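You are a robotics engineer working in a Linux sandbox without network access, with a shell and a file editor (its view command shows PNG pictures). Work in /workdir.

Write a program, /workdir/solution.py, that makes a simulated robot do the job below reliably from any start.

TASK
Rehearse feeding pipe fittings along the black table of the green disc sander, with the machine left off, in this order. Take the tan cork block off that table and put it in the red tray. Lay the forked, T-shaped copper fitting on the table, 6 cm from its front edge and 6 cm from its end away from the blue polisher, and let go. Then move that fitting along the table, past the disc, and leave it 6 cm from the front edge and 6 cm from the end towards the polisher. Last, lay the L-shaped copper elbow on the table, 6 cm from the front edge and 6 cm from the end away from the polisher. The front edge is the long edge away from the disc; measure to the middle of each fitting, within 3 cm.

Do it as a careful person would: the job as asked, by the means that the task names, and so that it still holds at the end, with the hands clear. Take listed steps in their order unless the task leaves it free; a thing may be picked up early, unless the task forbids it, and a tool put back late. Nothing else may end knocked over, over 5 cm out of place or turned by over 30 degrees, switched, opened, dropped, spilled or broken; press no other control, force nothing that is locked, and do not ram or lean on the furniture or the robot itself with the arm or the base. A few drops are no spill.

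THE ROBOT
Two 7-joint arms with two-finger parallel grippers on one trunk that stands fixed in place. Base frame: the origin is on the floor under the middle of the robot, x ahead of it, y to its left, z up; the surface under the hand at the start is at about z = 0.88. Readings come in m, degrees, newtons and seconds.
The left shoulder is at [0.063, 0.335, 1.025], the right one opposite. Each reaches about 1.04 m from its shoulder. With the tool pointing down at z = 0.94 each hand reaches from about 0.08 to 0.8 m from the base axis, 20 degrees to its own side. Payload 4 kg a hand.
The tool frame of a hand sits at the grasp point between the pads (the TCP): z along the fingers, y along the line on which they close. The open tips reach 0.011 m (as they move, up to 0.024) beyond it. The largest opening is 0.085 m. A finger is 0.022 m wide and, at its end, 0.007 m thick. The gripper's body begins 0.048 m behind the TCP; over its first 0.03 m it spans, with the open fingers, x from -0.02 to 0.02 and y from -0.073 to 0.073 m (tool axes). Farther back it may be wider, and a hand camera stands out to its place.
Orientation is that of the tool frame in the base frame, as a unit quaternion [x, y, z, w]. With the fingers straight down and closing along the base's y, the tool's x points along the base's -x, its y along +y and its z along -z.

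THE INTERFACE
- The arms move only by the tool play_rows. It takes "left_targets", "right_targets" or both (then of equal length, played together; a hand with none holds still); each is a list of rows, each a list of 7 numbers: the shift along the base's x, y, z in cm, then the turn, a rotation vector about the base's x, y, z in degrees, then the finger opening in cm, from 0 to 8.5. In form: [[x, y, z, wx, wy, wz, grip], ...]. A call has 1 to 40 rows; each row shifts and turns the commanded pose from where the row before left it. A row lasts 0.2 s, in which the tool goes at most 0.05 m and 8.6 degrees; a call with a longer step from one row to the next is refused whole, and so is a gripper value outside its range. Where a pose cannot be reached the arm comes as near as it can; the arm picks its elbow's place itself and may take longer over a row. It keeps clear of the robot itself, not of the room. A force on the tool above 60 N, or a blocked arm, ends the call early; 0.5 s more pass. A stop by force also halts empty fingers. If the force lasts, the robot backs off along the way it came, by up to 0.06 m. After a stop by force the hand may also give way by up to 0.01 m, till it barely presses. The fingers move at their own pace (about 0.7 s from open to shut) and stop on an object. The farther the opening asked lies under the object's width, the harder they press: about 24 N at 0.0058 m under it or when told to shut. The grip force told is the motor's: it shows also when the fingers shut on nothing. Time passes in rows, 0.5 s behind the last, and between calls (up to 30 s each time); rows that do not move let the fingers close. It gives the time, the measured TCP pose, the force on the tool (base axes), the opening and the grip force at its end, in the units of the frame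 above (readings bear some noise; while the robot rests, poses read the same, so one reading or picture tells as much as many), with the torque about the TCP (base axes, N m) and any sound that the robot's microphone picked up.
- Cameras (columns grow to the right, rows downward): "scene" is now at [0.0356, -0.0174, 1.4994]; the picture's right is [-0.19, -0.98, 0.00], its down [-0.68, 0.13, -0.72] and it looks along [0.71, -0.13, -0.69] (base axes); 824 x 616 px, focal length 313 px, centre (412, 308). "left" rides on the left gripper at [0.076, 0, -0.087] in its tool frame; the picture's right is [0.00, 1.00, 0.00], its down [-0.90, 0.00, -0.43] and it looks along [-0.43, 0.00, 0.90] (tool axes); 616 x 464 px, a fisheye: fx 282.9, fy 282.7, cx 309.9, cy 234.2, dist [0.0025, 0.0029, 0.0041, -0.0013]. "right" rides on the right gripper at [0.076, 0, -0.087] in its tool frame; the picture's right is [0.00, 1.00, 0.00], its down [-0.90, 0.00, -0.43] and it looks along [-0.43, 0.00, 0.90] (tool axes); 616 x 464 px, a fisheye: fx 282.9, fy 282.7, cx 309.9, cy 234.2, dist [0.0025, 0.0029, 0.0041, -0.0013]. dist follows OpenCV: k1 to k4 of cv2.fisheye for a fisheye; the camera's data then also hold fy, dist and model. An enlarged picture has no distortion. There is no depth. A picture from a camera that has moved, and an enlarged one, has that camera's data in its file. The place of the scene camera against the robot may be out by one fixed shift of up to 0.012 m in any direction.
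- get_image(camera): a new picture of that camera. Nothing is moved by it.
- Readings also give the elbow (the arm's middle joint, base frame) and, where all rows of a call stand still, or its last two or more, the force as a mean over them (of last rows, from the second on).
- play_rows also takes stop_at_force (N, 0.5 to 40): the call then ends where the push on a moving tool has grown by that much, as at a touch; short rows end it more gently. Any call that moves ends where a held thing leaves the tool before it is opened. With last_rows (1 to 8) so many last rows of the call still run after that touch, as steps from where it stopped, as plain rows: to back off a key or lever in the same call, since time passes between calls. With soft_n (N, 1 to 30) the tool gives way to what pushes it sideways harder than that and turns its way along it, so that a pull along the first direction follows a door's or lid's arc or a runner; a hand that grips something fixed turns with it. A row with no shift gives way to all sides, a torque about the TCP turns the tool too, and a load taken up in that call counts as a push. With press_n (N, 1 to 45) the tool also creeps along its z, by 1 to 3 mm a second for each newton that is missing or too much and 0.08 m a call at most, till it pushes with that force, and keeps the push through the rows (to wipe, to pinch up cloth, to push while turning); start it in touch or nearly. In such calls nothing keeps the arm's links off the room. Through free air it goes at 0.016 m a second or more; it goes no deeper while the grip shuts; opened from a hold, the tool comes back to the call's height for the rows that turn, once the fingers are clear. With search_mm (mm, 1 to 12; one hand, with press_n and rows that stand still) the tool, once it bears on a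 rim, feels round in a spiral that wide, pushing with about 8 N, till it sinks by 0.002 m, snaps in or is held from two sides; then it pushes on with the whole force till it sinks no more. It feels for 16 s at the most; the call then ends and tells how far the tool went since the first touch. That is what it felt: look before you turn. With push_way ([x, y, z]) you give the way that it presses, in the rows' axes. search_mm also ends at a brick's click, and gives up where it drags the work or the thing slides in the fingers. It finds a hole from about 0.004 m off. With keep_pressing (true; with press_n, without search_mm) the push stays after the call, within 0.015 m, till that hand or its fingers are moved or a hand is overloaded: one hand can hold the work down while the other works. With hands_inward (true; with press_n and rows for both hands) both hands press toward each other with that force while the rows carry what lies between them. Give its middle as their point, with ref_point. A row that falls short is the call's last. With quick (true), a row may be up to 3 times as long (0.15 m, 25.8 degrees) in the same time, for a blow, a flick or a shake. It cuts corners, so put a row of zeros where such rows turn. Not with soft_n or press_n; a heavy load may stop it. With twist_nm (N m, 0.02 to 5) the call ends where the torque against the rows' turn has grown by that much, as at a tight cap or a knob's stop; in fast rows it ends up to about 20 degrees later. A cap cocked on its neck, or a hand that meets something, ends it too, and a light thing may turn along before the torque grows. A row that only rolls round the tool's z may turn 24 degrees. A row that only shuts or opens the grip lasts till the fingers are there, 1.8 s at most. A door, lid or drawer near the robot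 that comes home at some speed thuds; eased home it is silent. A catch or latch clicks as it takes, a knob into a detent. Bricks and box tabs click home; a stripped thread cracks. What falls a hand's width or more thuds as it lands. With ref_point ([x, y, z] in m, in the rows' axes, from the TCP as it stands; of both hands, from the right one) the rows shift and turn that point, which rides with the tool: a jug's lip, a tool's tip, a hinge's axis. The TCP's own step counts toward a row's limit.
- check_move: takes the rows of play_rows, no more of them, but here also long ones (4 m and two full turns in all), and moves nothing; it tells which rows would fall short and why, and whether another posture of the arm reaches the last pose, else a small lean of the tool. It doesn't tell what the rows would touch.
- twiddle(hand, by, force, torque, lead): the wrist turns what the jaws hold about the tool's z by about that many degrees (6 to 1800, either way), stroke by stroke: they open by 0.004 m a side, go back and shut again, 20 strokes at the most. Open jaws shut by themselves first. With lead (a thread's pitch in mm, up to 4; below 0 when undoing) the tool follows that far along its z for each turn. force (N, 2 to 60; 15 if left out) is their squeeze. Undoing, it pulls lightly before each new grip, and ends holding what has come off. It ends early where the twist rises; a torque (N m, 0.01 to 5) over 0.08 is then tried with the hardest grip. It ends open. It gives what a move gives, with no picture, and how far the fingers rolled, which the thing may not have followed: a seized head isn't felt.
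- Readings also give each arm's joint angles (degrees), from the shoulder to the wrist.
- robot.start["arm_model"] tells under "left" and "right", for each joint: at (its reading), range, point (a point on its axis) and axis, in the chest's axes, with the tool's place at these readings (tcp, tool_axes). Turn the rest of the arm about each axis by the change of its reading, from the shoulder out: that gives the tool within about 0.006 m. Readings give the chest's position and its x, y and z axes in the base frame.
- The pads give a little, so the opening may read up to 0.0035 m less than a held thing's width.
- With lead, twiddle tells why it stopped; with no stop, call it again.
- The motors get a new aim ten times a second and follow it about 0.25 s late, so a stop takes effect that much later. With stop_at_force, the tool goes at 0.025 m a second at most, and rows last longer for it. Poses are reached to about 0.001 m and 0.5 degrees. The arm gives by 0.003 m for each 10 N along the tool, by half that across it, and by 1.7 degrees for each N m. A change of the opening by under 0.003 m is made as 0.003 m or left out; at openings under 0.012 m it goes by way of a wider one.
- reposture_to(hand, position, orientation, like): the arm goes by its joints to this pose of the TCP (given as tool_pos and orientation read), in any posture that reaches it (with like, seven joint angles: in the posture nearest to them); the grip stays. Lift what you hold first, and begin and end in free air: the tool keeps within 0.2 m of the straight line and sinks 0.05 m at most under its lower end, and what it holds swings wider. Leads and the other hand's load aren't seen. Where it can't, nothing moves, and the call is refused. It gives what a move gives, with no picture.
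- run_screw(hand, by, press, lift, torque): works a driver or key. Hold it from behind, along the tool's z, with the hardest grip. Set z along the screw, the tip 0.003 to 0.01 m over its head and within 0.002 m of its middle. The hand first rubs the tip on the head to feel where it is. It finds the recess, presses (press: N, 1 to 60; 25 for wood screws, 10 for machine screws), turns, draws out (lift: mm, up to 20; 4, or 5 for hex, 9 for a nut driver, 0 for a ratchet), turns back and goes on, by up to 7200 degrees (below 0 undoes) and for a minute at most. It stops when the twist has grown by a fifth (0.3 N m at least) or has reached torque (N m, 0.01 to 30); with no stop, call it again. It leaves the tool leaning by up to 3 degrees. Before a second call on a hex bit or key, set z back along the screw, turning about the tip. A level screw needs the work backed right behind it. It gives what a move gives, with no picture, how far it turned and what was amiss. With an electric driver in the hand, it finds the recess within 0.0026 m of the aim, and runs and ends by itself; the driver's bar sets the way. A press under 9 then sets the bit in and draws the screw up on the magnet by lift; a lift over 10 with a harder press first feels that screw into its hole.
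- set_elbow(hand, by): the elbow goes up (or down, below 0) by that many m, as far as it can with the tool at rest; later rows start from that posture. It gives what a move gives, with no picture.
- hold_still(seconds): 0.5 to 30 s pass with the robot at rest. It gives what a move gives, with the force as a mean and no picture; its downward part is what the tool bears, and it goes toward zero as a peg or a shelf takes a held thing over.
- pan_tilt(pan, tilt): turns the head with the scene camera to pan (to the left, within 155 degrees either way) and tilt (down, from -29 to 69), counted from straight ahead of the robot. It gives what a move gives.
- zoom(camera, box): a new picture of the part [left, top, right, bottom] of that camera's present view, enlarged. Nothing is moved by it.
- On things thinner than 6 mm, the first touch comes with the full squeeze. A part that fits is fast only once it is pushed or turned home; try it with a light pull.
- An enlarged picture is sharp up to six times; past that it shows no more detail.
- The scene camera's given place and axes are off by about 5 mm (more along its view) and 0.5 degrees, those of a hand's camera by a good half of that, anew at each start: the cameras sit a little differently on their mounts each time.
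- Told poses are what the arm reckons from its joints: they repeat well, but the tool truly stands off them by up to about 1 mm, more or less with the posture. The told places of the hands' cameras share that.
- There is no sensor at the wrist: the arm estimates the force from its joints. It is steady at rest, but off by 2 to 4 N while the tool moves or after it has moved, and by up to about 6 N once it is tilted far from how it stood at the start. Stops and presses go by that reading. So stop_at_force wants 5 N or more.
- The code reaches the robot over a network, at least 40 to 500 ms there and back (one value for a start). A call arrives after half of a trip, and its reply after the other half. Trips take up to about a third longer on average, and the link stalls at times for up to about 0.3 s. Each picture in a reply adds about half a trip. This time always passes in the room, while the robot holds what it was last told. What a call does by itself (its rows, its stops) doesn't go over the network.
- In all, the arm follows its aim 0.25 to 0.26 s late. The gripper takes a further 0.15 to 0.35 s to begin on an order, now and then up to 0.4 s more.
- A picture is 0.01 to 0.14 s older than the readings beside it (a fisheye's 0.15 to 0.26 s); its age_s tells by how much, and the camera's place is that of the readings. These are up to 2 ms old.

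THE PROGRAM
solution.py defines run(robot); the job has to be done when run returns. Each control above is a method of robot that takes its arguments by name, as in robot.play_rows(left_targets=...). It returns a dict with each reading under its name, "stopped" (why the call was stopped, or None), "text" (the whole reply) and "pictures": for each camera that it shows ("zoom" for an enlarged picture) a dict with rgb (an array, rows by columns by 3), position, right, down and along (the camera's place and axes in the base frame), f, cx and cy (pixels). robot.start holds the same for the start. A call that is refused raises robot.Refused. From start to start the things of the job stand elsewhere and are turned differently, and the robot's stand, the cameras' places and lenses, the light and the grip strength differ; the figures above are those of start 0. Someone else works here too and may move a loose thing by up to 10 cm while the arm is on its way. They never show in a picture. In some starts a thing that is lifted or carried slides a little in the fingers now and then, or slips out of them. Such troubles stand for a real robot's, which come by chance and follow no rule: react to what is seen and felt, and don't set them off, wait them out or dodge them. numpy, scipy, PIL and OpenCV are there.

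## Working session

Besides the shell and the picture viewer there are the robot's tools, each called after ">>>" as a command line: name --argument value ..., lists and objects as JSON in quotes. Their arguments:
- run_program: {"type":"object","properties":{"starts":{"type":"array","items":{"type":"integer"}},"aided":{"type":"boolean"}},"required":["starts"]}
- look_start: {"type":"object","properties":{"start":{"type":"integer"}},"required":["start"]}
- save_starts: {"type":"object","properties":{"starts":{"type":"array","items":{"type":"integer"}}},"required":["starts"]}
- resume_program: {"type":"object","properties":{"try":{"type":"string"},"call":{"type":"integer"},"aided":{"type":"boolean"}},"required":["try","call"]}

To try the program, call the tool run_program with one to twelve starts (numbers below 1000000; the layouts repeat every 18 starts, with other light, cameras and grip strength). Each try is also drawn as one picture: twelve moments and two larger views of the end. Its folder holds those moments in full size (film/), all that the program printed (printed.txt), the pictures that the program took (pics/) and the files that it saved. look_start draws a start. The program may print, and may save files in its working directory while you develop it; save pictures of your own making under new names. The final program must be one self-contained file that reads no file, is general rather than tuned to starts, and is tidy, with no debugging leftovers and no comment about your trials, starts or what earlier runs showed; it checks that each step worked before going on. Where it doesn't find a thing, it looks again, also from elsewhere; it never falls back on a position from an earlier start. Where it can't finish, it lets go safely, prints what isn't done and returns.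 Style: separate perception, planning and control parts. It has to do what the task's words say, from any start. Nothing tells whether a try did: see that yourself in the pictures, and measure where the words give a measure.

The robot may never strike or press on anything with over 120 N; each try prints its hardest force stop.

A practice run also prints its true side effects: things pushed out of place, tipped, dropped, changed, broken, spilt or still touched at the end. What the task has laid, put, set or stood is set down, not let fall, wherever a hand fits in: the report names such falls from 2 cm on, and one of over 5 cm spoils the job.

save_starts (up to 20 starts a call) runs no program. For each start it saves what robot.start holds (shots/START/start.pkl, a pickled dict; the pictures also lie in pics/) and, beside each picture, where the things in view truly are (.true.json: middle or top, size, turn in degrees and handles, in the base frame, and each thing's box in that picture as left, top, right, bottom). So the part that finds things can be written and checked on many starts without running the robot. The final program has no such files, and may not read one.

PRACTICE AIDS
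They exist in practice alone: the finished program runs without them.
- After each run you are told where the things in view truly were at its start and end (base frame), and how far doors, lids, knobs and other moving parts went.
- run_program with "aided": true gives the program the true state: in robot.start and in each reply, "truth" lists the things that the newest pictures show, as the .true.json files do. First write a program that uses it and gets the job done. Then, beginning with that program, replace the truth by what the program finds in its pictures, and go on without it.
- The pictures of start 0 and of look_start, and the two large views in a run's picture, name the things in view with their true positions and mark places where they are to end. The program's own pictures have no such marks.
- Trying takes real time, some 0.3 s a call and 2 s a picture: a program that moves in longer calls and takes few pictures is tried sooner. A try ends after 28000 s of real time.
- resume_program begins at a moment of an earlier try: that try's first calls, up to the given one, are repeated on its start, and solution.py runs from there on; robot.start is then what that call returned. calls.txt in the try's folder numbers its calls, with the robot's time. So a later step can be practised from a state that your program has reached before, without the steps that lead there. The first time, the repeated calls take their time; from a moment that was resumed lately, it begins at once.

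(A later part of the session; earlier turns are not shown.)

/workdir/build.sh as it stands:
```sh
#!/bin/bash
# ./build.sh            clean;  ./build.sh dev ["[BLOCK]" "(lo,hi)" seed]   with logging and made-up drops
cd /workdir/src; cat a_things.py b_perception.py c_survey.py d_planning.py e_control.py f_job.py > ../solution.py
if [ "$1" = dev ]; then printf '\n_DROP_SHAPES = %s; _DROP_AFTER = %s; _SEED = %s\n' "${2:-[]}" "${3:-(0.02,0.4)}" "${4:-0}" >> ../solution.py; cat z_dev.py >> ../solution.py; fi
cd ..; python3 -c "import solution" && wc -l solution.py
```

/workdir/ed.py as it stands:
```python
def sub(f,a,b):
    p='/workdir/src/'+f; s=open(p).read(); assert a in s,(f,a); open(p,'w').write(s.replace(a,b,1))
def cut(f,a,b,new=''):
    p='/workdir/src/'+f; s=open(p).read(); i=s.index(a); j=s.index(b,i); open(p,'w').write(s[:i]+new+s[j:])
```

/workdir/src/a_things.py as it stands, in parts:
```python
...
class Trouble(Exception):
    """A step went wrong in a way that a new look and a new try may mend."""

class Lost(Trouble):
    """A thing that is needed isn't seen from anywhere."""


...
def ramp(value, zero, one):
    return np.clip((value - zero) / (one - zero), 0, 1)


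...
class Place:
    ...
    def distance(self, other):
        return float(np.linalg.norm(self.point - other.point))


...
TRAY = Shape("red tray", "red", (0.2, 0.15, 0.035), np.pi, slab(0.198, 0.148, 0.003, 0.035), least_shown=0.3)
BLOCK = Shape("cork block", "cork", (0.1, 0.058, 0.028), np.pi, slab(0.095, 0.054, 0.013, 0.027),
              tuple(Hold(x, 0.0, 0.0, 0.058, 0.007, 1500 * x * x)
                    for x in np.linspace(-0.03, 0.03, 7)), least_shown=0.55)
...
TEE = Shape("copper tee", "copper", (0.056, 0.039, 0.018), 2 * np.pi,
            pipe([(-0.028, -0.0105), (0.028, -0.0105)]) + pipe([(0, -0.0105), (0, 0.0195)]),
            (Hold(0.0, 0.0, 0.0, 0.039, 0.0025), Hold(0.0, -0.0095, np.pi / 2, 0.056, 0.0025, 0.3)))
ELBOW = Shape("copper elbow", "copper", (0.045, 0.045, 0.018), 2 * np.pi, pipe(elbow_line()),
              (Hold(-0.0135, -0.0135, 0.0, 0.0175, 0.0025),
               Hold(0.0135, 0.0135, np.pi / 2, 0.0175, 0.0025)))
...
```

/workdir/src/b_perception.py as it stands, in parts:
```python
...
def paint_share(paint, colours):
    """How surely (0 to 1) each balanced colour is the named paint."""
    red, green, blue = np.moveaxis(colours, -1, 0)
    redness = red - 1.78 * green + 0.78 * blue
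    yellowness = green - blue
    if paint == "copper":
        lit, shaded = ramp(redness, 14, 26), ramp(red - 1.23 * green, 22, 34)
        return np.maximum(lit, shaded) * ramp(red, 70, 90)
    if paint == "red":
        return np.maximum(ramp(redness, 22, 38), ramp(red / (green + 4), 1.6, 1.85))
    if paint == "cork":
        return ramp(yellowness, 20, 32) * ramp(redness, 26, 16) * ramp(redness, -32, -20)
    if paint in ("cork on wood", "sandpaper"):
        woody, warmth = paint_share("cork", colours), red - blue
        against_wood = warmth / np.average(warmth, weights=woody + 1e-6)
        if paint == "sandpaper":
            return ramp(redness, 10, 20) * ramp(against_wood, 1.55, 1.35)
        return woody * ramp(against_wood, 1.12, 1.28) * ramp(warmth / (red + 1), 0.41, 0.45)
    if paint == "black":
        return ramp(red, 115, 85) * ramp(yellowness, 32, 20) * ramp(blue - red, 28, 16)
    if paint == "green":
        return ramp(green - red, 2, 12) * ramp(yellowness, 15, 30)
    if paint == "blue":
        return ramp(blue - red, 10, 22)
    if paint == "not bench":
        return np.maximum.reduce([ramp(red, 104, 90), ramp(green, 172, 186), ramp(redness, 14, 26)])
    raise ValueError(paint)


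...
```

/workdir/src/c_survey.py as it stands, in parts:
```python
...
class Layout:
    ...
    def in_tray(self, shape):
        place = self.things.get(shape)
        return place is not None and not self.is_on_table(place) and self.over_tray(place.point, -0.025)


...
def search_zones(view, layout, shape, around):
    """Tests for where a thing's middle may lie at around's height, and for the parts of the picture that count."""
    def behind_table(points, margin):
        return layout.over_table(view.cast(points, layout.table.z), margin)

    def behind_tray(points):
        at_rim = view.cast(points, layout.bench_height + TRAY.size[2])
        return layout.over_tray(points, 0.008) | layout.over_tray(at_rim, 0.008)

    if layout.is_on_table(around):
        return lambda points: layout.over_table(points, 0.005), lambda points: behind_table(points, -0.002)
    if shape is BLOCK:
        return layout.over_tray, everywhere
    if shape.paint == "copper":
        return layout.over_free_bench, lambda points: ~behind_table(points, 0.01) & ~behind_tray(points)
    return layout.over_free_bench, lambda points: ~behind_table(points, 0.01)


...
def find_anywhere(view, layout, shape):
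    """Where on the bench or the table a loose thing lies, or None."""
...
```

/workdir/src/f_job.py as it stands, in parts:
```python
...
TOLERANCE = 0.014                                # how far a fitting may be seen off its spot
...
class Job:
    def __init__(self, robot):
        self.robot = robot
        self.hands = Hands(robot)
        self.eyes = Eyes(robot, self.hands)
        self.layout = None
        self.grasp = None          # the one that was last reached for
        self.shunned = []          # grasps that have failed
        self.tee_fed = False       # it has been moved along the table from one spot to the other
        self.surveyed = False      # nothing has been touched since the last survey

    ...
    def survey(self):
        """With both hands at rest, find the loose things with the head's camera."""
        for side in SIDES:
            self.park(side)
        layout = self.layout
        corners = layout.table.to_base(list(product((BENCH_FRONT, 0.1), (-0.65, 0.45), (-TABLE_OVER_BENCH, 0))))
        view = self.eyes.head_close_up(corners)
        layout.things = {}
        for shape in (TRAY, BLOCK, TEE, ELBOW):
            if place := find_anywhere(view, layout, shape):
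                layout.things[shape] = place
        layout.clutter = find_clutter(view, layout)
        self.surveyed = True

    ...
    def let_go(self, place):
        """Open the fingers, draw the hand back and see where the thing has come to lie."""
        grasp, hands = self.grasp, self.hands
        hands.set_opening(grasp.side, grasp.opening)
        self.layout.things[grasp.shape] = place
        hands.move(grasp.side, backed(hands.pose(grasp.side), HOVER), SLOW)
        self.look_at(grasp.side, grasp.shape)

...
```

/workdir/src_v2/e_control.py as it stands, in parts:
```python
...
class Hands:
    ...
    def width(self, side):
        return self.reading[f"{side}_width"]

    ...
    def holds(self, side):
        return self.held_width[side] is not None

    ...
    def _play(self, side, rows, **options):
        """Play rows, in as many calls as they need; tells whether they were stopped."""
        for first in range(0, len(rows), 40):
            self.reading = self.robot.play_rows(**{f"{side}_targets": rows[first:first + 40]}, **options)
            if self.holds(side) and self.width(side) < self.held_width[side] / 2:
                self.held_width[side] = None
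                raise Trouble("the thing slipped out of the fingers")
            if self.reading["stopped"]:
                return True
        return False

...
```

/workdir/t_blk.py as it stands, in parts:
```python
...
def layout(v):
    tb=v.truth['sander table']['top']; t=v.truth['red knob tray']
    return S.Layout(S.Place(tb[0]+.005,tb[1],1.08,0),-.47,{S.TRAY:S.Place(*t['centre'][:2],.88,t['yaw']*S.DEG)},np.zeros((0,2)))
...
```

>>> run_program --starts '[113,114,115,116]' --aided true

```text
start 113: the program ran to its end; ended at 318 s after 145 calls; force stops 0; side effects: none; picture: runs/013_start113/film.png
truly, at the start (base frame, m): cork sanding block middle [0.584, 0.131, 1.094], turned -177.0 degrees; red knob tray middle [0.448, -0.296, 0.897], turned -139.0 degrees; copper tee middle [0.502, 0.196, 0.889], turned -108.0 degrees; sander table top [0.61, 0.1, 1.08], turned -90.0 degrees; copper elbow middle [0.43, 0.281, 0.889], turned -9.0 degrees; dull salvaged pull middle [0.409, 0.092, 0.9], turned -92.0 degrees; sanding disc middle [0.701, 0.1, 1.1], turned to 0.0 degrees (shut 0.0, open 360.0); disc sander start button middle [0.603, 0.182, 0.93], slid to -0.0 (shut 0.0, open 0.003)
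truly, at the end (base frame, m): cork sanding block middle [0.447, -0.299, 0.898], turned 130.0 degrees; red knob tray middle [0.449, -0.299, 0.897], turned -141.0 degrees; copper tee middle [0.602, 0.015, 1.089], turned -75.0 degrees; sander table top [0.61, 0.1, 1.08], turned -90.0 degrees; copper elbow middle [0.604, 0.184, 1.089], turned 46.0 degrees; oak offcut middle [0.428, 0.443, 0.891], turned -89.0 degrees; tan tack cloth middle [0.482, -0.697, 0.883], its own corners [[0.389, -0.786, 0.883], [0.566, -0.791, 0.883], [0.573, -0.614, 0.883], [0.396, -0.609, 0.884]], 100% lying open
truly, parts that move: sanding disc turns from 0 (shut) to 360 (open) degrees: 0 at the start, 0 to 0 on the way, 0 at the end; disc sander start button slides from 0 (shut) to 3 (open) mm: -0 at the start, -0 to -0 on the way, -0 at the end; disc sander stop button slides from 0 (shut) to 3 (open) mm: -0 at the start, -0 to -0 on the way, -0 at the end; polisher switch turns from -25 (shut) to 25 (open) degrees: -25 at the start, -25 to -25 on the way, -25 at the end; clamps drawer slides from 0 (shut) to 306 (open) mm: 0 at the start, 0 to 0 on the way, 0 at the end; polishing mop turns from 0 (shut) to 360 (open) degrees: 0 at the start, 0 to 0 on the way, 0 at the end; spanners drawer slides from 0 (shut) to 306 (open) mm: 0 at the start, 0 to 0 on the way, 0 at the end; hinge borer head slides from 0 (shut) to 60 (open) mm: -0 at the start, -0 to -0 on the way, -0 at the end
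Trouble: (injected drop of cork block at [0.456, -0.16, 1.0749])
Trouble: the thing slipped out of the fingers
Trouble: the thing slipped out of the fingers
Trouble: the right hand was stopped: stopped in row 4 (right hand): the held thing left the tool; the command

start 114: the program ran to its end; ended at 290 s after 140 calls; force stops 0; side effects: sanding cork on the floor; knobs tray was pushed out of place; picture: runs/013_start114/film.png
truly, at the start (base frame, m): cork sanding block middle [0.533, 0.199, 1.094], turned 138.0 degrees; red knob tray middle [0.429, -0.327, 0.897], turned 92.0 degrees; copper tee middle [0.432, -0.114, 0.889], turned -36.0 degrees; sander table top [0.56, 0.15, 1.08], turned -90.0 degrees; copper elbow middle [0.447, 0.312, 0.889], turned -131.0 degrees; dull salvaged pull middle [0.359, -0.144, 0.9], turned -92.0 degrees; oak offcut middle [0.378, 0.493, 0.891], turned -89.0 degrees; sanding disc middle [0.651, 0.15, 1.1], turned to 0.0 degrees (shut 0.0, open 360.0); hinge borer head middle [0.668, 0.72, 1.154], slid to -0.0 (shut 0.0, open 0.06); polisher switch middle [0.555, -0.32, 0.933], turned to -25.0 degrees (shut -25.0, open 25.0); hinge borer cup bit middle [0.63, 0.72, 1.007], turned to 0.0 degrees (shut 0.0, open 360.0)
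truly, at the end (base frame, m): cork sanding block middle [0.387, -0.441, 0.014], turned -9.0 degrees; red knob tray middle [0.491, -0.321, 0.897], turned 93.0 degrees; copper tee middle [0.432, -0.114, 0.889], turned -36.0 degrees; sander table top [0.56, 0.15, 1.08], turned -90.0 degrees; copper elbow middle [0.447, 0.312, 0.889], turned -131.0 degrees; oak offcut middle [0.378, 0.493, 0.891], turned -89.0 degrees; tan tack cloth middle [0.432, -0.647, 0.883], its own corners [[0.339, -0.736, 0.883], [0.516, -0.741, 0.883], [0.523, -0.564, 0.883], [0.346, -0.559, 0.884]], 100% lying open
truly, parts that move: sanding disc turns from 0 (shut) to 360 (open) degrees: 0 at the start, 0 to 0 on the way, 0 at the end; hinge borer head slides from 0 (shut) to 60 (open) mm: -0 at the start, -0 to -0 on the way, -0 at the end; polisher switch turns from -25 (shut) to 25 (open) degrees: -25 at the start, -25 to -25 on the way, -25 at the end; hinge borer cup bit turns from 0 (shut) to 360 (open) degrees: 0 at the start, 0 to 0 on the way, 0 at the end; disc sander stop button slides from 0 (shut) to 3 (open) mm: -0 at the start, -0 to -0 on the way, -0 at the end; disc sander start button slides from 0 (shut) to 3 (open) mm: -0 at the start, -0 to -0 on the way, -0 at the end; spanners drawer slides from 0 (shut) to 306 (open) mm: 0 at the start, 0 to 0 on the way, 0 at the end; clamps drawer slides from 0 (shut) to 306 (open) mm: 0 at the start, 0 to 0 on the way, 0 at the end
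Trouble: (injected drop of cork block at [0.4395, 0.203, 1.1778])
Trouble: the thing slipped out of the fingers
solution.py:179: RuntimeWarning: invalid value encountered in divide
  against_wood = warmth / np.average(warmth, weights=woody + 1e-6)
solution.py:288: RuntimeWarning: overflow encountered in multiply
  evidence = ((2 * share - 1) * clear).astype(np.float32)
solution.py:288: RuntimeWarning: invalid value encountered in multiply
  evidence = ((2 * share - 1) * clear).astype(np.float32)
Trouble: the fingers didn't get the cork block
Trouble: the fingers didn't get the cork block
Trouble: no grasp suits the cork block
Giving up: the cork block can't be found

start 115: the program ran to its end; ended at 393 s after 191 calls; force stops 0; side effects: sanding cork was dropped, not set down; cork sanding block was let fall 93 cm into its place; picture: runs/013_start115/film.png
truly, at the start (base frame, m): cork sanding block middle [0.572, 0.043, 1.094], turned 38.0 degrees; red knob tray middle [0.429, -0.306, 0.897], turned -6.0 degrees; copper tee middle [0.465, -0.008, 0.889], turned -99.0 degrees; sander table top [0.56, 0.15, 1.08], turned -90.0 degrees; copper elbow middle [0.425, 0.244, 0.889], turned -60.0 degrees; sanding disc middle [0.651, 0.15, 1.1], turned to 0.0 degrees (shut 0.0, open 360.0); dull salvaged pull middle [0.359, -0.142, 0.9], turned -92.0 degrees; disc sander stop button middle [0.553, 0.188, 0.93], slid to -0.0 (shut 0.0, open 0.003); disc sander start button middle [0.553, 0.232, 0.93], slid to -0.0 (shut 0.0, open 0.003); polisher switch middle [0.555, -0.32, 0.933], turned to -25.0 degrees (shut -25.0, open 25.0)
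truly, at the end (base frame, m): cork sanding block middle [0.18, -0.102, 0.06], turned -39.0 degrees; red knob tray middle [0.429, -0.306, 0.897], turned -6.0 degrees; copper tee middle [0.465, -0.008, 0.889], turned -99.0 degrees; sander table top [0.56, 0.15, 1.08], turned -90.0 degrees; copper elbow middle [0.425, 0.244, 0.889], turned -60.0 degrees; oak offcut middle [0.378, 0.493, 0.891], turned -89.0 degrees; tan tack cloth middle [0.432, -0.647, 0.883], its own corners [[0.339, -0.736, 0.883], [0.516, -0.741, 0.883], [0.523, -0.564, 0.883], [0.346, -0.559, 0.884]], 100% lying open
truly, parts that move: sanding disc turns from 0 (shut) to 360 (open) degrees: 0 at the start, 0 to 0 on the way, 0 at the end; disc sander stop button slides from 0 (shut) to 3 (open) mm: -0 at the start, -0 to -0 on the way, -0 at the end; disc sander start button slides from 0 (shut) to 3 (open) mm: -0 at the start, -0 to -0 on the way, -0 at the end; polisher switch turns from -25 (shut) to 25 (open) degrees: -25 at the start, -25 to -25 on the way, -25 at the end; polishing mop turns from 0 (shut) to 360 (open) degrees: 0 at the start, 0 to 0 on the way, 0 at the end; clamps drawer slides from 0 (shut) to 306 (open) mm: 0 at the start, 0 to 0 on the way, 0 at the end; spanners drawer slides from 0 (shut) to 306 (open) mm: 0 at the start, 0 to 0 on the way, 0 at the end; hinge borer cup bit turns from 0 (shut) to 360 (open) degrees: 0 at the start, 0 to 0 on the way, 0 at the end
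Trouble: (injected drop of cork block at [0.5097, 0.0156, 1.1775])
Trouble: the thing slipped out of the fingers
Trouble: the cork block isn't seen where it was
Trouble: the cork block isn't seen where it was
Trouble: the cork block isn't seen where it was
Trouble: the cork block isn't seen where it was
Trouble: the cork block doesn't stay in its place
Trouble: the cork block isn't seen where it was
Trouble: the cork block doesn't stay in its place
Trouble: the cork block doesn't stay in its place
solution.py:179: RuntimeWarning: invalid value encountered in divide
  against_wood = warmth / np.average(warmth, weights=woody + 1e-6)
solution.py:288: RuntimeWarning: overflow encountered in multiply
  evidence = ((2 * share - 1) * clear).astype(np.float32)
solution.py:288: RuntimeWarning: invalid value encountered in multiply
  evidence = ((2 * share - 1) * clear).astype(np.float32)
Giving up: the cork block can't be found

start 116: the program ran to its end; ended at 147 s after 59 calls; force stops 0; side effects: sanding cork was dropped, not set down; cork sanding block was let fall 21 cm into its place; picture: runs/013_start116/film.png
truly, at the start (base frame, m): cork sanding block middle [0.629, 0.119, 1.094], turned 33.0 degrees; red knob tray middle [0.484, -0.417, 0.897], turned 98.0 degrees; copper tee middle [0.49, -0.229, 0.889], turned 50.0 degrees; sander table top [0.61, 0.05, 1.08], turned -90.0 degrees; copper elbow middle [0.444, 0.073, 0.889], turned -179.0 degrees; dull salvaged pull middle [0.409, -0.203, 0.9], turned -92.0 degrees; hinge borer head middle [0.718, 0.62, 1.154], slid to -0.0 (shut 0.0, open 0.06); oak offcut middle [0.428, 0.393, 0.891], turned -89.0 degrees; hinge borer cup bit middle [0.68, 0.62, 1.007], turned to 0.0 degrees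 (shut 0.0, open 360.0)
truly, at the end (base frame, m): cork sanding block middle [0.695, -0.293, 0.894], turned 165.0 degrees; red knob tray middle [0.484, -0.417, 0.897], turned 98.0 degrees; copper tee middle [0.49, -0.229, 0.889], turned 50.0 degrees; sander table top [0.61, 0.05, 1.08], turned -90.0 degrees; copper elbow middle [0.444, 0.073, 0.889], turned -179.0 degrees; oak offcut middle [0.428, 0.393, 0.891], turned -89.0 degrees
truly, parts that move: hinge borer head slides from 0 (shut) to 60 (open) mm: -0 at the start, -0 to -0 on the way, -0 at the end; hinge borer cup bit turns from 0 (shut) to 360 (open) degrees: 0 at the start, 0 to 0 on the way, 0 at the end; sanding disc turns from 0 (shut) to 360 (open) degrees: 0 at the start, 0 to 0 on the way, 0 at the end; disc sander stop button slides from 0 (shut) to 3 (open) mm: -0 at the start, -0 to -0 on the way, -0 at the end; disc sander start button slides from 0 (shut) to 3 (open) mm: -0 at the start, -0 to -0 on the way, -0 at the end; polisher switch turns from -25 (shut) to 25 (open) degrees: -25 at the start, -25 to -25 on the way, -25 at the end
Trouble: (injected drop of cork block at [0.5308, -0.1385, 1.1595])
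Trouble: the thing slipped out of the fingers
Trouble: no grasp suits the cork block
Trouble: no grasp suits the cork block
Trouble: no grasp suits the cork block
Trouble: no grasp suits the cork block
Trouble: no grasp suits the cork block
Trouble: no grasp suits the cork block
Trouble: no grasp suits the cork block
Trouble: no grasp suits the cork block
Trouble: no grasp suits the cork block
Trouble: no grasp suits the cork block
Trouble: no grasp suits the cork block
Trouble: no grasp suits the cork block
Trouble: no grasp suits the cork block
Trouble: no grasp suits the cork block
Trouble: no grasp suits the cork block
Giving up: too many tries went wrong
```

```bash
cd /workdir; cat > lf.sh <<'E'
#!/bin/bash
# fuller log between two patterns/line numbers
grep -v "get_image\|zoom" runs/$1/log.txt | sed 's/STOP stopped in //; s/: the force on the tool changed.*/ touch/; s/J \[[^]]*\]//; s/{.stop_at_force.: \([0-9]*\).0}/f\1/' | awk '!/SEE head/ || ($0 ~ /score (0\.[5-9]|1\.)/)' | sed -n "$2" | cut -c1-${3:-160}
E
chmod +x lf.sh; ./lf.sh 013_start113 '22,100p'
```

```text
  #24 t66 l n18  pos [0.456, -0.16, 1.0749] w 0.0000 F [-0.8, 0.2, 0.7]  
Trouble: the thing slipped out of the fingers
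  #25 t68 l n1  pos [0.456, -0.16, 1.0749] w 0.0805 F [-0.7, 0.1, 0.8]  
  #27 t74 l n21  pos [0.2149, 0.5414, 1.1955] w 0.0805 F [-1.0, 0.5, 0.0]  
    SEE head red tray z0.880 (0.453 -0.296 40) score 0.95 err 5 2 yaw 0 (true [0.448, -0.298, 0.897] tilt 0)
    SEE head cork block z0.880 (0.438 -0.138 12) score 0.92 err 3 1 yaw 2 (true [0.435, -0.139, 0.894] tilt 0)
    SEE head copper tee z0.880 (0.504 0.193 252) score 0.92 err 2 -3 yaw 0 (true [0.502, 0.196, 0.889] tilt 0)
    SEE head copper elbow z0.880 (0.429 0.280 -7) score 0.92 err -1 -1 yaw 2 (true [0.43, 0.281, 0.889] tilt 0)
Now: put the cork block in the red tray
    PLAN left cork block hold 0.020 0.000 w 0.058 pitch 20 goal 0.453 -0.296 310
  #31 t86 l n21  pos [0.4227, -0.1414, 0.9934] w 0.0805 F [-0.7, 0.8, -0.2]  
    SEE hand cork block z0.880 (0.434 -0.138 11) score 0.96 err -1 1 yaw -0 (true [0.435, -0.139, 0.894] tilt 0)
  #33 t89 l n7  pos [0.4386, -0.1373, 0.9467] w 0.0805 F [-0.2, 0.3, 0.1]  
    SEE hand cork block z0.880 (0.435 -0.137 11) score 0.94 err 0 2 yaw -0 (true [0.435, -0.139, 0.894] tilt 0)
  #35 t92 l n3  pos [0.4398, -0.1353, 0.9421] w 0.0805 F [-1.5, 1.2, 0.4]  
  #36 t95 l n8 f7 pos [0.4531, -0.1335, 0.9098] w 0.0805 F [-1.4, 2.6, -0.7]  
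  #37 t97 l n1  pos [0.4526, -0.1339, 0.9098] w 0.0584 F [-0.6, 1.5, 0.1]  
  #38 t99 l n4  pos [0.4527, -0.1335, 0.932] w 0.0584 F [0.1, 0.8, -1.5]  
  #40 t102 l n5  pos [0.5034, -0.1333, 0.9763] w 0.0584 F [-1.1, 0.2, -0.9]  
  #41 t104 l n17  pos [0.486, -0.2103, 0.9768] w 0.0028 F [-0.6, 1.3, 0.0]  row 8 (left hand): the held thing left the tool; the commanded pose is now the measu
Trouble: the thing slipped out of the fingers
  #42 t106 l n1  pos [0.4859, -0.2101, 0.9765] w 0.0800 F [-1.4, -0.5, -0.6]  
  #44 t113 l n23  pos [0.2149, 0.542, 1.1951] w 0.0800 F [0.3, -0.2, -1.2]  
    SEE head red tray z0.880 (0.455 -0.298 39) score 0.94 err 6 1 yaw 0 (true [0.449, -0.299, 0.897] tilt 0)
    SEE head cork block z0.880 (0.440 -0.130 129) score 0.92 err 4 1 yaw -0 (true [0.436, -0.131, 0.894] tilt 0)
    SEE head copper tee z0.880 (0.504 0.193 252) score 0.92 err 2 -3 yaw 0 (true [0.502, 0.196, 0.889] tilt 0)
    SEE head copper elbow z0.880 (0.429 0.280 -7) score 0.91 err -1 -1 yaw 2 (true [0.43, 0.281, 0.889] tilt 0)
Now: put the cork block in the red tray
    PLAN right cork block hold 0.030 0.000 w 0.058 pitch 10 goal 0.455 -0.298 129
  #47 t121 r n1  pos [0.2126, -0.5469, 1.195] w 0.0805 F [0.4, 0.4, 0.9]  
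  #49 t126 r n16  pos [0.4094, -0.0929, 0.9952] w 0.0800 F [1.0, -0.5, 2.4]  
    SEE hand cork block z0.880 (0.434 -0.132 129) score 0.97 err -2 -1 yaw -0 (true [0.436, -0.131, 0.894] tilt 0)
  #51 t129 r n7  pos [0.4103, -0.1029, 0.9485] w 0.0805 F [0.2, -0.4, 3.0]  
    SEE hand cork block z0.880 (0.434 -0.132 129) score 0.97 err -2 -1 yaw -0 (true [0.436, -0.131, 0.894] tilt 0)
  #53 t132 r n3  pos [0.4113, -0.1026, 0.9424] w 0.0805 F [-0.2, -0.8, 1.3]  
  #54 t135 r n7 f7 pos [0.4153, -0.1083, 0.9079] w 0.0805 F [0.5, -1.8, 0.9]  
  #55 t137 r n1  pos [0.4152, -0.1079, 0.9083] w 0.0580 F [0.3, -1.5, 1.3]  
  #56 t139 r n4  pos [0.4149, -0.1082, 0.9308] w 0.0580 F [0.5, -1.6, 0.6]  
  #58 t141 r n4  pos [0.415, -0.1087, 0.9759] w 0.0449 F [0.6, -1.0, -0.3]  row 4 (right hand): the held thing left the tool; the commanded pose is now the meas
Trouble: the right hand was stopped: stopped in row 4 (right hand): the held thing left the tool; the commanded pose is now the measured one
  #59 t143 r n4  pos [0.4149, -0.1087, 0.9981] w 0.0000 F [0.2, -2.5, -0.5]  
  #60 t145 r n1  pos [0.4149, -0.1087, 0.9978] w 0.0805 F [0.2, -2.6, -0.3]  
  #62 t150 r n16  pos [0.2117, -0.547, 1.1948] w 0.0805 F [1.2, 0.9, 1.3]  
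    SEE head red tray z0.880 (0.455 -0.298 39) score 0.94 err 6 1 yaw 0 (true [0.449, -0.299, 0.897] tilt 0)
    SEE head cork block z0.880 (0.435 -0.130 128) score 0.92 err 3 1 yaw 0 (true [0.432, -0.131, 0.894] tilt 0)
    SEE head copper tee z0.880 (0.504 0.193 252) score 0.91 err 2 -3 yaw 0 (true [0.502, 0.196, 0.889] tilt 0)
    SEE head copper elbow z0.880 (0.429 0.280 -7) score 0.91 err -1 -1 yaw 2 (true [0.43, 0.281, 0.889] tilt 0)
Now: put the cork block in the red tray
    PLAN right cork block hold 0.030 0.000 w 0.058 pitch 0 goal 0.455 -0.298 129
  #66 t161 r n16  pos [0.4178, -0.1054, 0.9958] w 0.0805 F [0.2, -2.0, 0.8]  
    SEE hand cork block z0.880 (0.431 -0.132 126) score 0.96 err -1 -1 yaw -1 (true [0.432, -0.131, 0.894] tilt 0)
  #68 t165 r n7  pos [0.4138, -0.1085, 0.9473] w 0.0805 F [0.7, -0.6, 2.1]  
    SEE hand cork block z0.880 (0.430 -0.133 128) score 0.96 err -2 -2 yaw 0 (true [0.432, -0.131, 0.894] tilt 0)
  #70 t168 r n3  pos [0.4116, -0.1088, 0.9412] w 0.0805 F [1.0, 0.9, 1.8]  
  #71 t170 r n7 f7 pos [0.4121, -0.1094, 0.9055] w 0.0805 F [1.0, -1.0, 1.9]  
  #72 t172 r n1  pos [0.4124, -0.1092, 0.9064] w 0.0580 F [1.0, -0.8, 1.9]  
  #73 t174 r n4  pos [0.4129, -0.1089, 0.9287] w 0.0580 F [-0.1, 0.7, -1.9]  
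  #75 t177 r n5  pos [0.4633, -0.1092, 0.9735] w 0.0580 F [-1.5, 0.1, -0.7]  
  #76 t179 r n8  pos [0.435, -0.2748, 0.9749] w 0.0580 F [-0.3, 1.1, 0.0]  
    SEE hand red tray z0.880 (0.447 -0.300 39) score 0.95 err -2 -1 yaw 0 (true [0.449, -0.299, 0.897] tilt 0)
  #78 t182 r n4  pos [0.4279, -0.2763, 0.9659] w 0.0580 F [2.1, -0.2, 1.0]  
  #79 t184 r n10 f7 pos [0.4284, -0.2758, 0.9205] w 0.0580 F [1.6, 0.2, 0.4]  
  #80 t187 r n13 f7 pos [0.4278, -0.2763, 0.9109] w 0.0580 F [0.6, 0.0, 2.2]  row 8 (right hand) touch
  #81 t189 r n1  pos [0.4279, -0.2764, 0.9109] w 0.0800 F [0.7, -0.2, 1.6]  
  #82 t192 r n10  pos [0.4265, -0.2763, 0.9999] w 0.0800 F [0.3, -0.6, -0.5]  
    SEE hand cork block z0.884 (0.445 -0.301 130) score 0.94 err -2 -2 yaw 0 (true [0.447, -0.299, 0.898] tilt 0)
Now: lay the tee on the table at the end away from the polisher
    PLAN right copper tee hold 0.000 -0.009 w 0.056 pitch 40 goal 0.602 0.184 285
  #84 t194 r n1  pos [0.4267, -0.2763, 1.0] w 0.0800 F [0.3, -1.2, 0.9]  
  #86 t199 r n15  pos [0.4341, 0.2157, 0.9747] w 0.0800 F [0.8, -1.9, 0.7]  
    SEE hand copper tee z0.880 (0.502 0.194 252) score 0.93 err -0 -2 yaw 0 (true [0.502, 0.196, 0.889] tilt 0)
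  #88 t203 r n7  pos [0.4638, 0.2056, 0.9358] w 0.0800 F [-0.3, 0.7, 1.5]  
    SEE hand copper tee z0.880 (0.502 0.194 252) score 0.94 err -0 -2 yaw 0 (true [0.502, 0.196, 0.889] tilt 0)
  #90 t206 r n3  pos [0.4656, 0.2046, 0.9308] w 0.0800 F [0.9, -0.9, 0.4]  
  #91 t208 r n7 f7 pos [0.4875, 0.1983, 0.9043] w 0.0800 F [0.9, 0.0, 0.8]  
  #92 t210 r n1  pos [0.487, 0.1987, 0.9055] w 0.0559 F [1.3, 0.3, 0.9]  
  #93 t212 r n4  pos [0.4874, 0.1987, 0.9272] w 0.0559 F [2.4, -1.2, -0.3]  
  #95 t215 r n4  pos [0.4873, 0.1992, 0.9723] w 0.0559 F [0.8, -1.6, 0.5]  
  #96 t218 r n12  pos [0.4769, 0.18, 1.1724] w 0.0559 F [1.9, -0.3, 0.9]  
```

View /workdir/runs/013_start113/film.png

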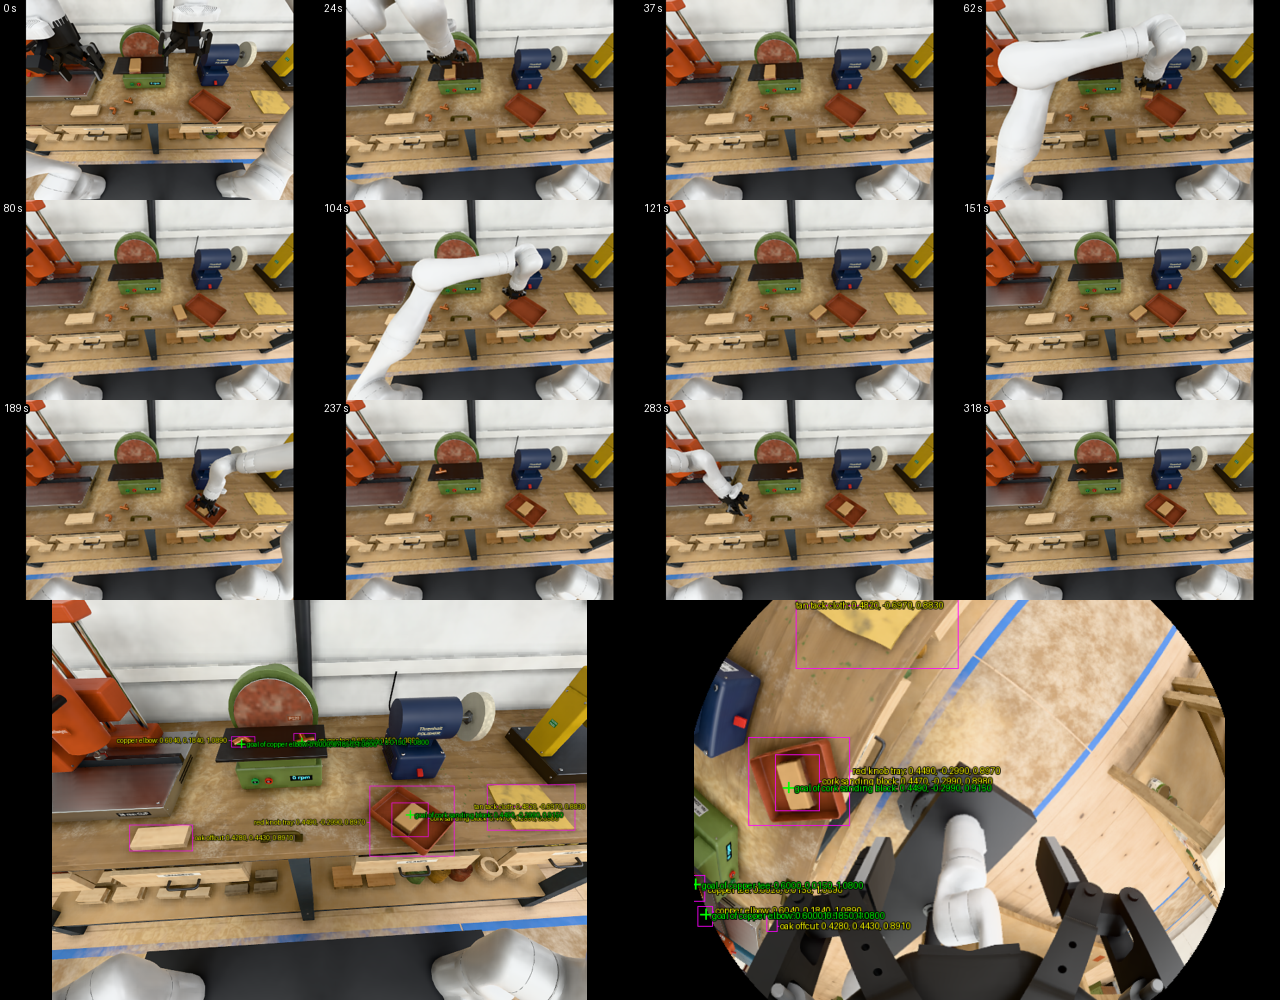

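```bash
cd /workdir; ./lf.sh 013_start114 '24,200p' | grep -v "^  #.* n[0-9]*  pos.*\]  $\|copper" | cut -c1-130; echo; ./lf.sh 013_start115 '24,400p' | grep  "SEE.*cork" | awk '$10>0.5' | cut -c1-80 | head -30
```

```text
    SEE head red tray z0.880 (0.432 -0.327 92) score 0.93 err 3 -0 yaw 0 (true [0.429, -0.327, 0.897] tilt 0)
    SEE head cork block z0.880 (0.420 -0.405 1) score 0.52 err 33 36 yaw 10 (true [0.387, -0.441, 0.014] tilt 180)
Now: put the cork block in the red tray
    SEE hand cork block z0.880 (0.480 -0.377 91) score 0.50 err 93 64 yaw -80 (true [0.387, -0.441, 0.014] tilt 180)
    SEE hand cork block z1.080 (0.644 0.165 87) score 0.16 err 257 606 yaw -84 (true [0.387, -0.441, 0.014] tilt 180)
    SEE hand cork block z0.880 (0.441 -0.237 3) score 0.39 err 54 204 yaw 11 (true [0.387, -0.441, 0.014] tilt 180)
    SEE hand cork block z1.080 (0.487 0.000 -12) score 0.00 err 100 441 yaw -3 (true [0.387, -0.441, 0.014] tilt 180)
    SEE hand cork block z0.880 (0.330 -0.013 159) score 0.18 err -57 428 yaw -12 (true [0.387, -0.441, 0.014] tilt 180)
    SEE hand cork block z1.080 (0.487 0.000 -12) score 0.00 err 100 441 yaw -3 (true [0.387, -0.441, 0.014] tilt 180)
    SEE hand cork block z0.880 (0.378 -0.271 92) score 0.45 err -9 170 yaw -79 (true [0.387, -0.441, 0.014] tilt 180)
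    SEE hand cork block z1.080 (0.487 0.000 -12) score 0.00 err 100 441 yaw -3 (true [0.387, -0.441, 0.014] tilt 180)
    SEE hand cork block z0.880 (0.381 -0.379 93) score 0.58 err -6 62 yaw -78 (true [0.387, -0.441, 0.014] tilt 180)
    SEE hand cork block z1.080 (0.487 0.000 -12) score 0.00 err 100 441 yaw -3 (true [0.387, -0.441, 0.014] tilt 180)
    PLAN right cork block hold 0.000 0.000 w 0.058 pitch 0 goal 0.432 -0.327 92
    SEE hand cork block z0.880 (0.386 -0.379 92) score 0.57 err -1 62 yaw -78 (true [0.387, -0.441, 0.014] tilt 180)
    SEE hand cork block z0.880 (0.385 -0.379 92) score 0.56 err -2 62 yaw -78 (true [0.387, -0.441, 0.014] tilt 180)
  #60 t133 r n7 f7 pos [0.3847, -0.3792, 0.9068] w 0.0803 F [1.0, 0.7, 2.7]  
Trouble: the fingers didn't get the cork block
    SEE head red tray z0.880 (0.476 -0.324 94) score 0.87 err 6 1 yaw 1 (true [0.47, -0.325, 0.897] tilt 0)
    SEE head cork block z0.880 (0.463 -0.402 2) score 0.52 err 76 39 yaw 11 (true [0.387, -0.441, 0.014] tilt 180)
Now: put the cork block in the red tray
    SEE hand cork block z0.880 (0.426 -0.389 94) score 0.52 err 39 52 yaw -77 (true [0.387, -0.441, 0.014] tilt 180)
    SEE hand cork block z1.080 (0.617 0.160 110) score 0.18 err 230 601 yaw -61 (true [0.387, -0.441, 0.014] tilt 180)
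    SEE hand cork block z0.880 (0.439 -0.234 2) score 0.33 err 52 207 yaw 11 (true [0.387, -0.441, 0.014] tilt 180)
    SEE hand cork block z1.080 (0.487 0.000 -12) score 0.00 err 100 441 yaw -3 (true [0.387, -0.441, 0.014] tilt 180)
    SEE hand cork block z0.880 (0.332 -0.019 159) score 0.18 err -55 422 yaw -12 (true [0.387, -0.441, 0.014] tilt 180)
    SEE hand cork block z1.080 (0.487 0.000 -12) score 0.00 err 100 441 yaw -3 (true [0.387, -0.441, 0.014] tilt 180)
    SEE hand cork block z0.880 (0.445 -0.403 3) score 0.56 err 58 38 yaw 11 (true [0.387, -0.441, 0.014] tilt 180)
    SEE hand cork block z1.080 (0.487 0.000 -12) score 0.00 err 100 441 yaw -3 (true [0.387, -0.441, 0.014] tilt 180)
    PLAN right cork block hold 0.000 0.000 w 0.058 pitch 20 goal 0.476 -0.324 409
    SEE hand cork block z0.880 (0.421 -0.376 93) score 0.62 err 34 65 yaw -78 (true [0.387, -0.441, 0.014] tilt 180)
    PLAN right cork block hold 0.010 0.000 w 0.058 pitch -15 goal 0.476 -0.324 229
    SEE hand cork block z0.880 (0.426 -0.362 92) score 0.56 err 39 79 yaw -78 (true [0.387, -0.441, 0.014] tilt 180)
    SEE hand cork block z0.880 (0.425 -0.362 93) score 0.55 err 38 79 yaw -78 (true [0.387, -0.441, 0.014] tilt 180)
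  #98 t207 r n7 f7 pos [0.4251, -0.3747, 0.9084] w 0.0803 F [0.9, -0.4, 2.5]  
Trouble: the fingers didn't get the cork block
    SEE head red tray z0.880 (0.496 -0.320 94) score 0.90 err 5 1 yaw 1 (true [0.491, -0.321, 0.897] tilt 0)
    SEE head cork block z0.880 (0.484 -0.399 1) score 0.52 err 97 42 yaw 10 (true [0.387, -0.441, 0.014] tilt 180)
Now: put the cork block in the red tray
    SEE hand cork block z0.880 (0.468 -0.405 3) score 0.59 err 81 36 yaw 11 (true [0.387, -0.441, 0.014] tilt 180)
    SEE hand cork block z1.080 (0.624 0.179 58) score 0.16 err 237 620 yaw 66 (true [0.387, -0.441, 0.014] tilt 180)
Trouble: no grasp suits the cork block
    SEE head red tray z0.880 (0.496 -0.320 94) score 0.90 err 5 1 yaw 1 (true [0.491, -0.321, 0.897] tilt 0)
    SEE head cork block z0.880 (0.484 -0.399 1) score 0.52 err 97 42 yaw 10 (true [0.387, -0.441, 0.014] tilt 180)
Now: put the cork block in the red tray
    SEE hand cork block z0.880 (0.446 -0.385 94) score 0.53 err 59 56 yaw -77 (true [0.387, -0.441, 0.014] tilt 180)
    SEE hand cork block z1.080 (0.644 0.114 93) score 0.15 err 257 555 yaw -78 (true [0.387, -0.441, 0.014] tilt 180)
    SEE hand cork block z0.880 (0.459 -0.232 2) score 0.31 err 72 209 yaw 11 (true [0.387, -0.441, 0.014] tilt 180)
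    SEE hand cork block z1.080 (0.487 0.000 -12) score 0.00 err 100 441 yaw -3 (true [0.387, -0.441, 0.014] tilt 180)
    SEE hand cork block z0.880 (0.420 0.841 9) score 0.18 err 33 1282 yaw 18 (true [0.387, -0.441, 0.014] tilt 180)
    SEE hand cork block z1.080 (0.487 0.000 -12) score 0.00 err 100 441 yaw -3 (true [0.387, -0.441, 0.014] tilt 180)
    SEE hand cork block z0.880 (0.465 -0.399 2) score 0.53 err 78 42 yaw 11 (true [0.387, -0.441, 0.014] tilt 180)
    SEE hand cork block z1.080 (0.487 0.000 -12) score 0.00 err 100 441 yaw -3 (true [0.387, -0.441, 0.014] tilt 180)
    SEE hand cork block z0.880 (0.447 -0.277 93) score 0.35 err 60 164 yaw -78 (true [0.387, -0.441, 0.014] tilt 180)
    SEE hand cork block z1.080 (0.487 0.000 -12) score 0.00 err 100 441 yaw -3 (true [0.387, -0.441, 0.014] tilt 180)
Giving up: the cork block can't be found
Not done: put the cork block in the red tray
Not done: lay the tee on the table at the end away from the polisher
Not done: move the tee along the table to the end towards the polisher
Not done: lay the elbow on the table at the end away from the polisher

    SEE head cork block z0.880 (0.396 -0.351 -7) score 0.58 err 216 -249 yaw 32 
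    SEE hand cork block z0.880 (0.350 -0.326 84) score 0.59 err 170 -224 yaw -57
    SEE hand cork block z0.880 (0.371 -0.347 173) score 0.56 err 191 -245 yaw 32
    SEE hand cork block z0.880 (0.370 -0.349 173) score 0.53 err 190 -247 yaw 32
    SEE head cork block z0.880 (0.396 -0.351 -7) score 0.57 err 216 -249 yaw 32 
    SEE hand cork block z0.880 (0.351 -0.326 84) score 0.57 err 171 -224 yaw -57
    SEE hand cork block z0.880 (0.371 -0.347 173) score 0.57 err 191 -245 yaw 32
    SEE hand cork block z0.880 (0.351 -0.326 84) score 0.56 err 171 -224 yaw -57
    SEE hand cork block z0.880 (0.370 -0.347 173) score 0.57 err 190 -245 yaw 32
    SEE hand cork block z0.880 (0.369 -0.349 174) score 0.53 err 189 -247 yaw 33
    SEE head cork block z0.880 (0.396 -0.351 173) score 0.57 err 216 -249 yaw 32
    SEE hand cork block z0.880 (0.350 -0.326 84) score 0.59 err 170 -224 yaw -57
    SEE hand cork block z0.880 (0.371 -0.347 173) score 0.56 err 191 -245 yaw 32
    SEE hand cork block z0.880 (0.370 -0.349 173) score 0.54 err 190 -247 yaw 32
    SEE head cork block z0.880 (0.396 -0.351 173) score 0.58 err 216 -249 yaw 32
    SEE hand cork block z0.880 (0.351 -0.327 84) score 0.57 err 171 -225 yaw -57
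    SEE hand cork block z0.880 (0.371 -0.347 173) score 0.56 err 191 -245 yaw 32
    SEE hand cork block z0.880 (0.369 -0.349 174) score 0.54 err 189 -247 yaw 33
    SEE head cork block z0.880 (0.396 -0.351 -7) score 0.57 err 216 -249 yaw 32 
    SEE hand cork block z0.880 (0.350 -0.326 84) score 0.57 err 170 -224 yaw -57
    SEE hand cork block z0.880 (0.371 -0.347 173) score 0.57 err 191 -245 yaw 32
    SEE hand cork block z0.880 (0.351 -0.326 84) score 0.58 err 171 -224 yaw -57
    SEE hand cork block z0.880 (0.371 -0.347 173) score 0.57 err 191 -245 yaw 32
    SEE hand cork block z0.880 (0.351 -0.326 84) score 0.59 err 171 -224 yaw -57
    SEE head cork block z0.880 (0.396 -0.351 -7) score 0.57 err 216 -249 yaw 32 
    SEE hand cork block z0.880 (0.351 -0.326 84) score 0.57 err 171 -224 yaw -57
    SEE hand cork block z0.880 (0.371 -0.347 173) score 0.56 err 191 -245 yaw 32
    SEE hand cork block z0.880 (0.353 -0.327 84) score 0.64 err 173 -225 yaw -57
    SEE hand cork block z0.880 (0.370 -0.347 173) score 0.57 err 190 -245 yaw 32
    SEE hand cork block z0.880 (0.367 -0.349 172) score 0.51 err 187 -247 yaw 31
```

```bash
cd /workdir; python3 - <<'E'
from ed import *
cut('b_perception.py','    if paint in ("cork on wood", "sandpaper"):','    if paint == "black":','''    if paint == "cork on wood":
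        woody, warmth = paint_share("cork", colours), red - blue
        of_wood = max(np.average(warmth, weights=woody + 1e-6), 30)
        return woody * ramp(warmth / of_wood, 1.12, 1.28) * ramp(warmth / (red + 1), 0.41, 0.45)
    if paint == "sandpaper":
        return ramp(redness, 10, 20)
''')
sub('c_survey.py','''    if shape.paint == "copper":
        return layout.over_free_bench,''','''    if shape.paint in ("copper", "sandpaper"):
        return layout.over_free_bench,''')
sub('a_things.py','''class Lost(Trouble):''','''class Slipped(Trouble):
    """The held thing has left the fingers."""


class Lost(Trouble):''')
sub('e_control.py','''            if self.holds(side) and self.width(side) < self.held_width[side] / 2:
                self.held_width[side] = None
                raise Trouble("the thing slipped out of the fingers")
            if self.reading["stopped"]:
''','''            stopped = self.reading["stopped"] or ""
            if self.holds(side) and (self.width(side) < self.held_width[side] / 2 or "left the tool" in stopped):
                self.held_width[side] = None
                raise Slipped("the thing slipped out of the fingers")
            if stopped:
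''')
sub('f_job.py','''        self.surveyed = False      # nothing''','''        self.fallen = None         # a thing that has slipped out: wherever it lies, it is set down anew
        self.surveyed = False      # nothing''')
sub('f_job.py','''        layout.things = {}
        for shape in (TRAY, BLOCK, TEE, ELBOW):
            if place := find_anywhere(view, layout, shape):
                layout.things[shape] = place
''','''        block_was_in_tray = layout.in_tray(BLOCK)
        layout.things = {}
        for shape in (TRAY, BLOCK, TEE, ELBOW):
            if place := find_anywhere(view, layout, shape):
                layout.things[shape] = place
        if block_was_in_tray and TRAY in layout.things:
            layout.things.setdefault(BLOCK, layout.things[TRAY])      # upside down it is as red as the tray
''')
E
grep -n "fallen\|def steps_done" -A0 src/f_job.py; sed -n '/the order of the work/,$p' src/f_job.py
```

```text
29:        self.fallen = None         # a thing that has slipped out: wherever it lies, it is set down anew
--
269:    def steps_done(self):
    # ---- the order of the work

    def lies_at(self, shape, spot):
        return shape in self.layout.things and self.layout.things[shape].distance(spot) < TOLERANCE

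    def steps_done(self):
        layout = self.layout
        if layout is None:
            return [False] * len(STEPS)
        infeed, outfeed = layout.spot(towards_polisher=False), layout.spot(towards_polisher=True)
        return [layout.in_tray(BLOCK),
                self.tee_fed or self.lies_at(TEE, infeed),
                self.tee_fed and self.lies_at(TEE, outfeed),
                self.lies_at(ELBOW, infeed)]

    def do_step(self, number):
        infeed, outfeed = self.layout.spot(towards_polisher=False), self.layout.spot(towards_polisher=True)
        print("Now:", STEPS[number])
        if number == 0:
            self.put_in_tray(BLOCK)
        elif number == 1:
            self.lay(TEE, infeed)
        elif number == 2 and not self.tee_fed:
            self.feed_tee(infeed, outfeed)
        elif number == 2:
            self.lay(TEE, outfeed)
        else:
            self.lay(ELBOW, infeed)

    def work(self):
        """Do the first step that isn't done, over and over, till a last survey shows them all done."""
        for side in SIDES:
            self.hands.draw_back(side)
        self.find_layout()
        in_doubt = True
        for _ in range(MOST_ROUNDS):
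            done = self.steps_done()
            try:
                if in_doubt or (all(done) and not self.surveyed):
                    self.free_hands()
                    self.survey()
                    in_doubt = False
                elif all(done):
                    return
                else:
                    self.do_step(done.index(False))
            except Lost:
                raise
            except Trouble as trouble:
                print("Trouble:", trouble)
                self.shunned.append(self.grasp)
                in_doubt = True
        raise Trouble("too many tries went wrong")

    def wind_up(self):
        """Leave the hands empty and clear, and tell what isn't done."""
        if self.layout is not None:
            try:
                self.free_hands()
                for side in SIDES:
                    self.park(side)
            except (Trouble, self.robot.Refused) as trouble:
                print("The hands can't be parked:", trouble)
        for step, is_done in zip(STEPS, self.steps_done()):
            print("Done:" if is_done else "Not done:", step)


def run(robot):
    job = Job(robot)
    try:
        job.work()
    except (Trouble, robot.Refused) as trouble:
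        print("Giving up:", trouble)
    job.wind_up()
```

```bash
cd /workdir; python3 - <<'E'
from ed import *
sub('f_job.py','''        return shape in self.layout.things and self.layout.things[shape].distance(spot) < TOLERANCE
''','''        place = self.layout.things.get(shape)
        return place is not None and place.distance(spot) < TOLERANCE and shape is not self.fallen
''')
sub('f_job.py','return [layout.in_tray(BLOCK),','return [layout.in_tray(BLOCK) and BLOCK is not self.fallen,')
sub('f_job.py','''                self.shunned.append(self.grasp)
''','''                self.fallen = self.grasp.shape if isinstance(trouble, Slipped) else None
                if not self.fallen:
                    self.shunned.append(self.grasp)
''')
sub('f_job.py','''        self.layout.things[grasp.shape] = place
''','''        self.layout.things[grasp.shape], self.fallen = place, None
''')
E
./build.sh dev
```

```text
1331 solution.py
```

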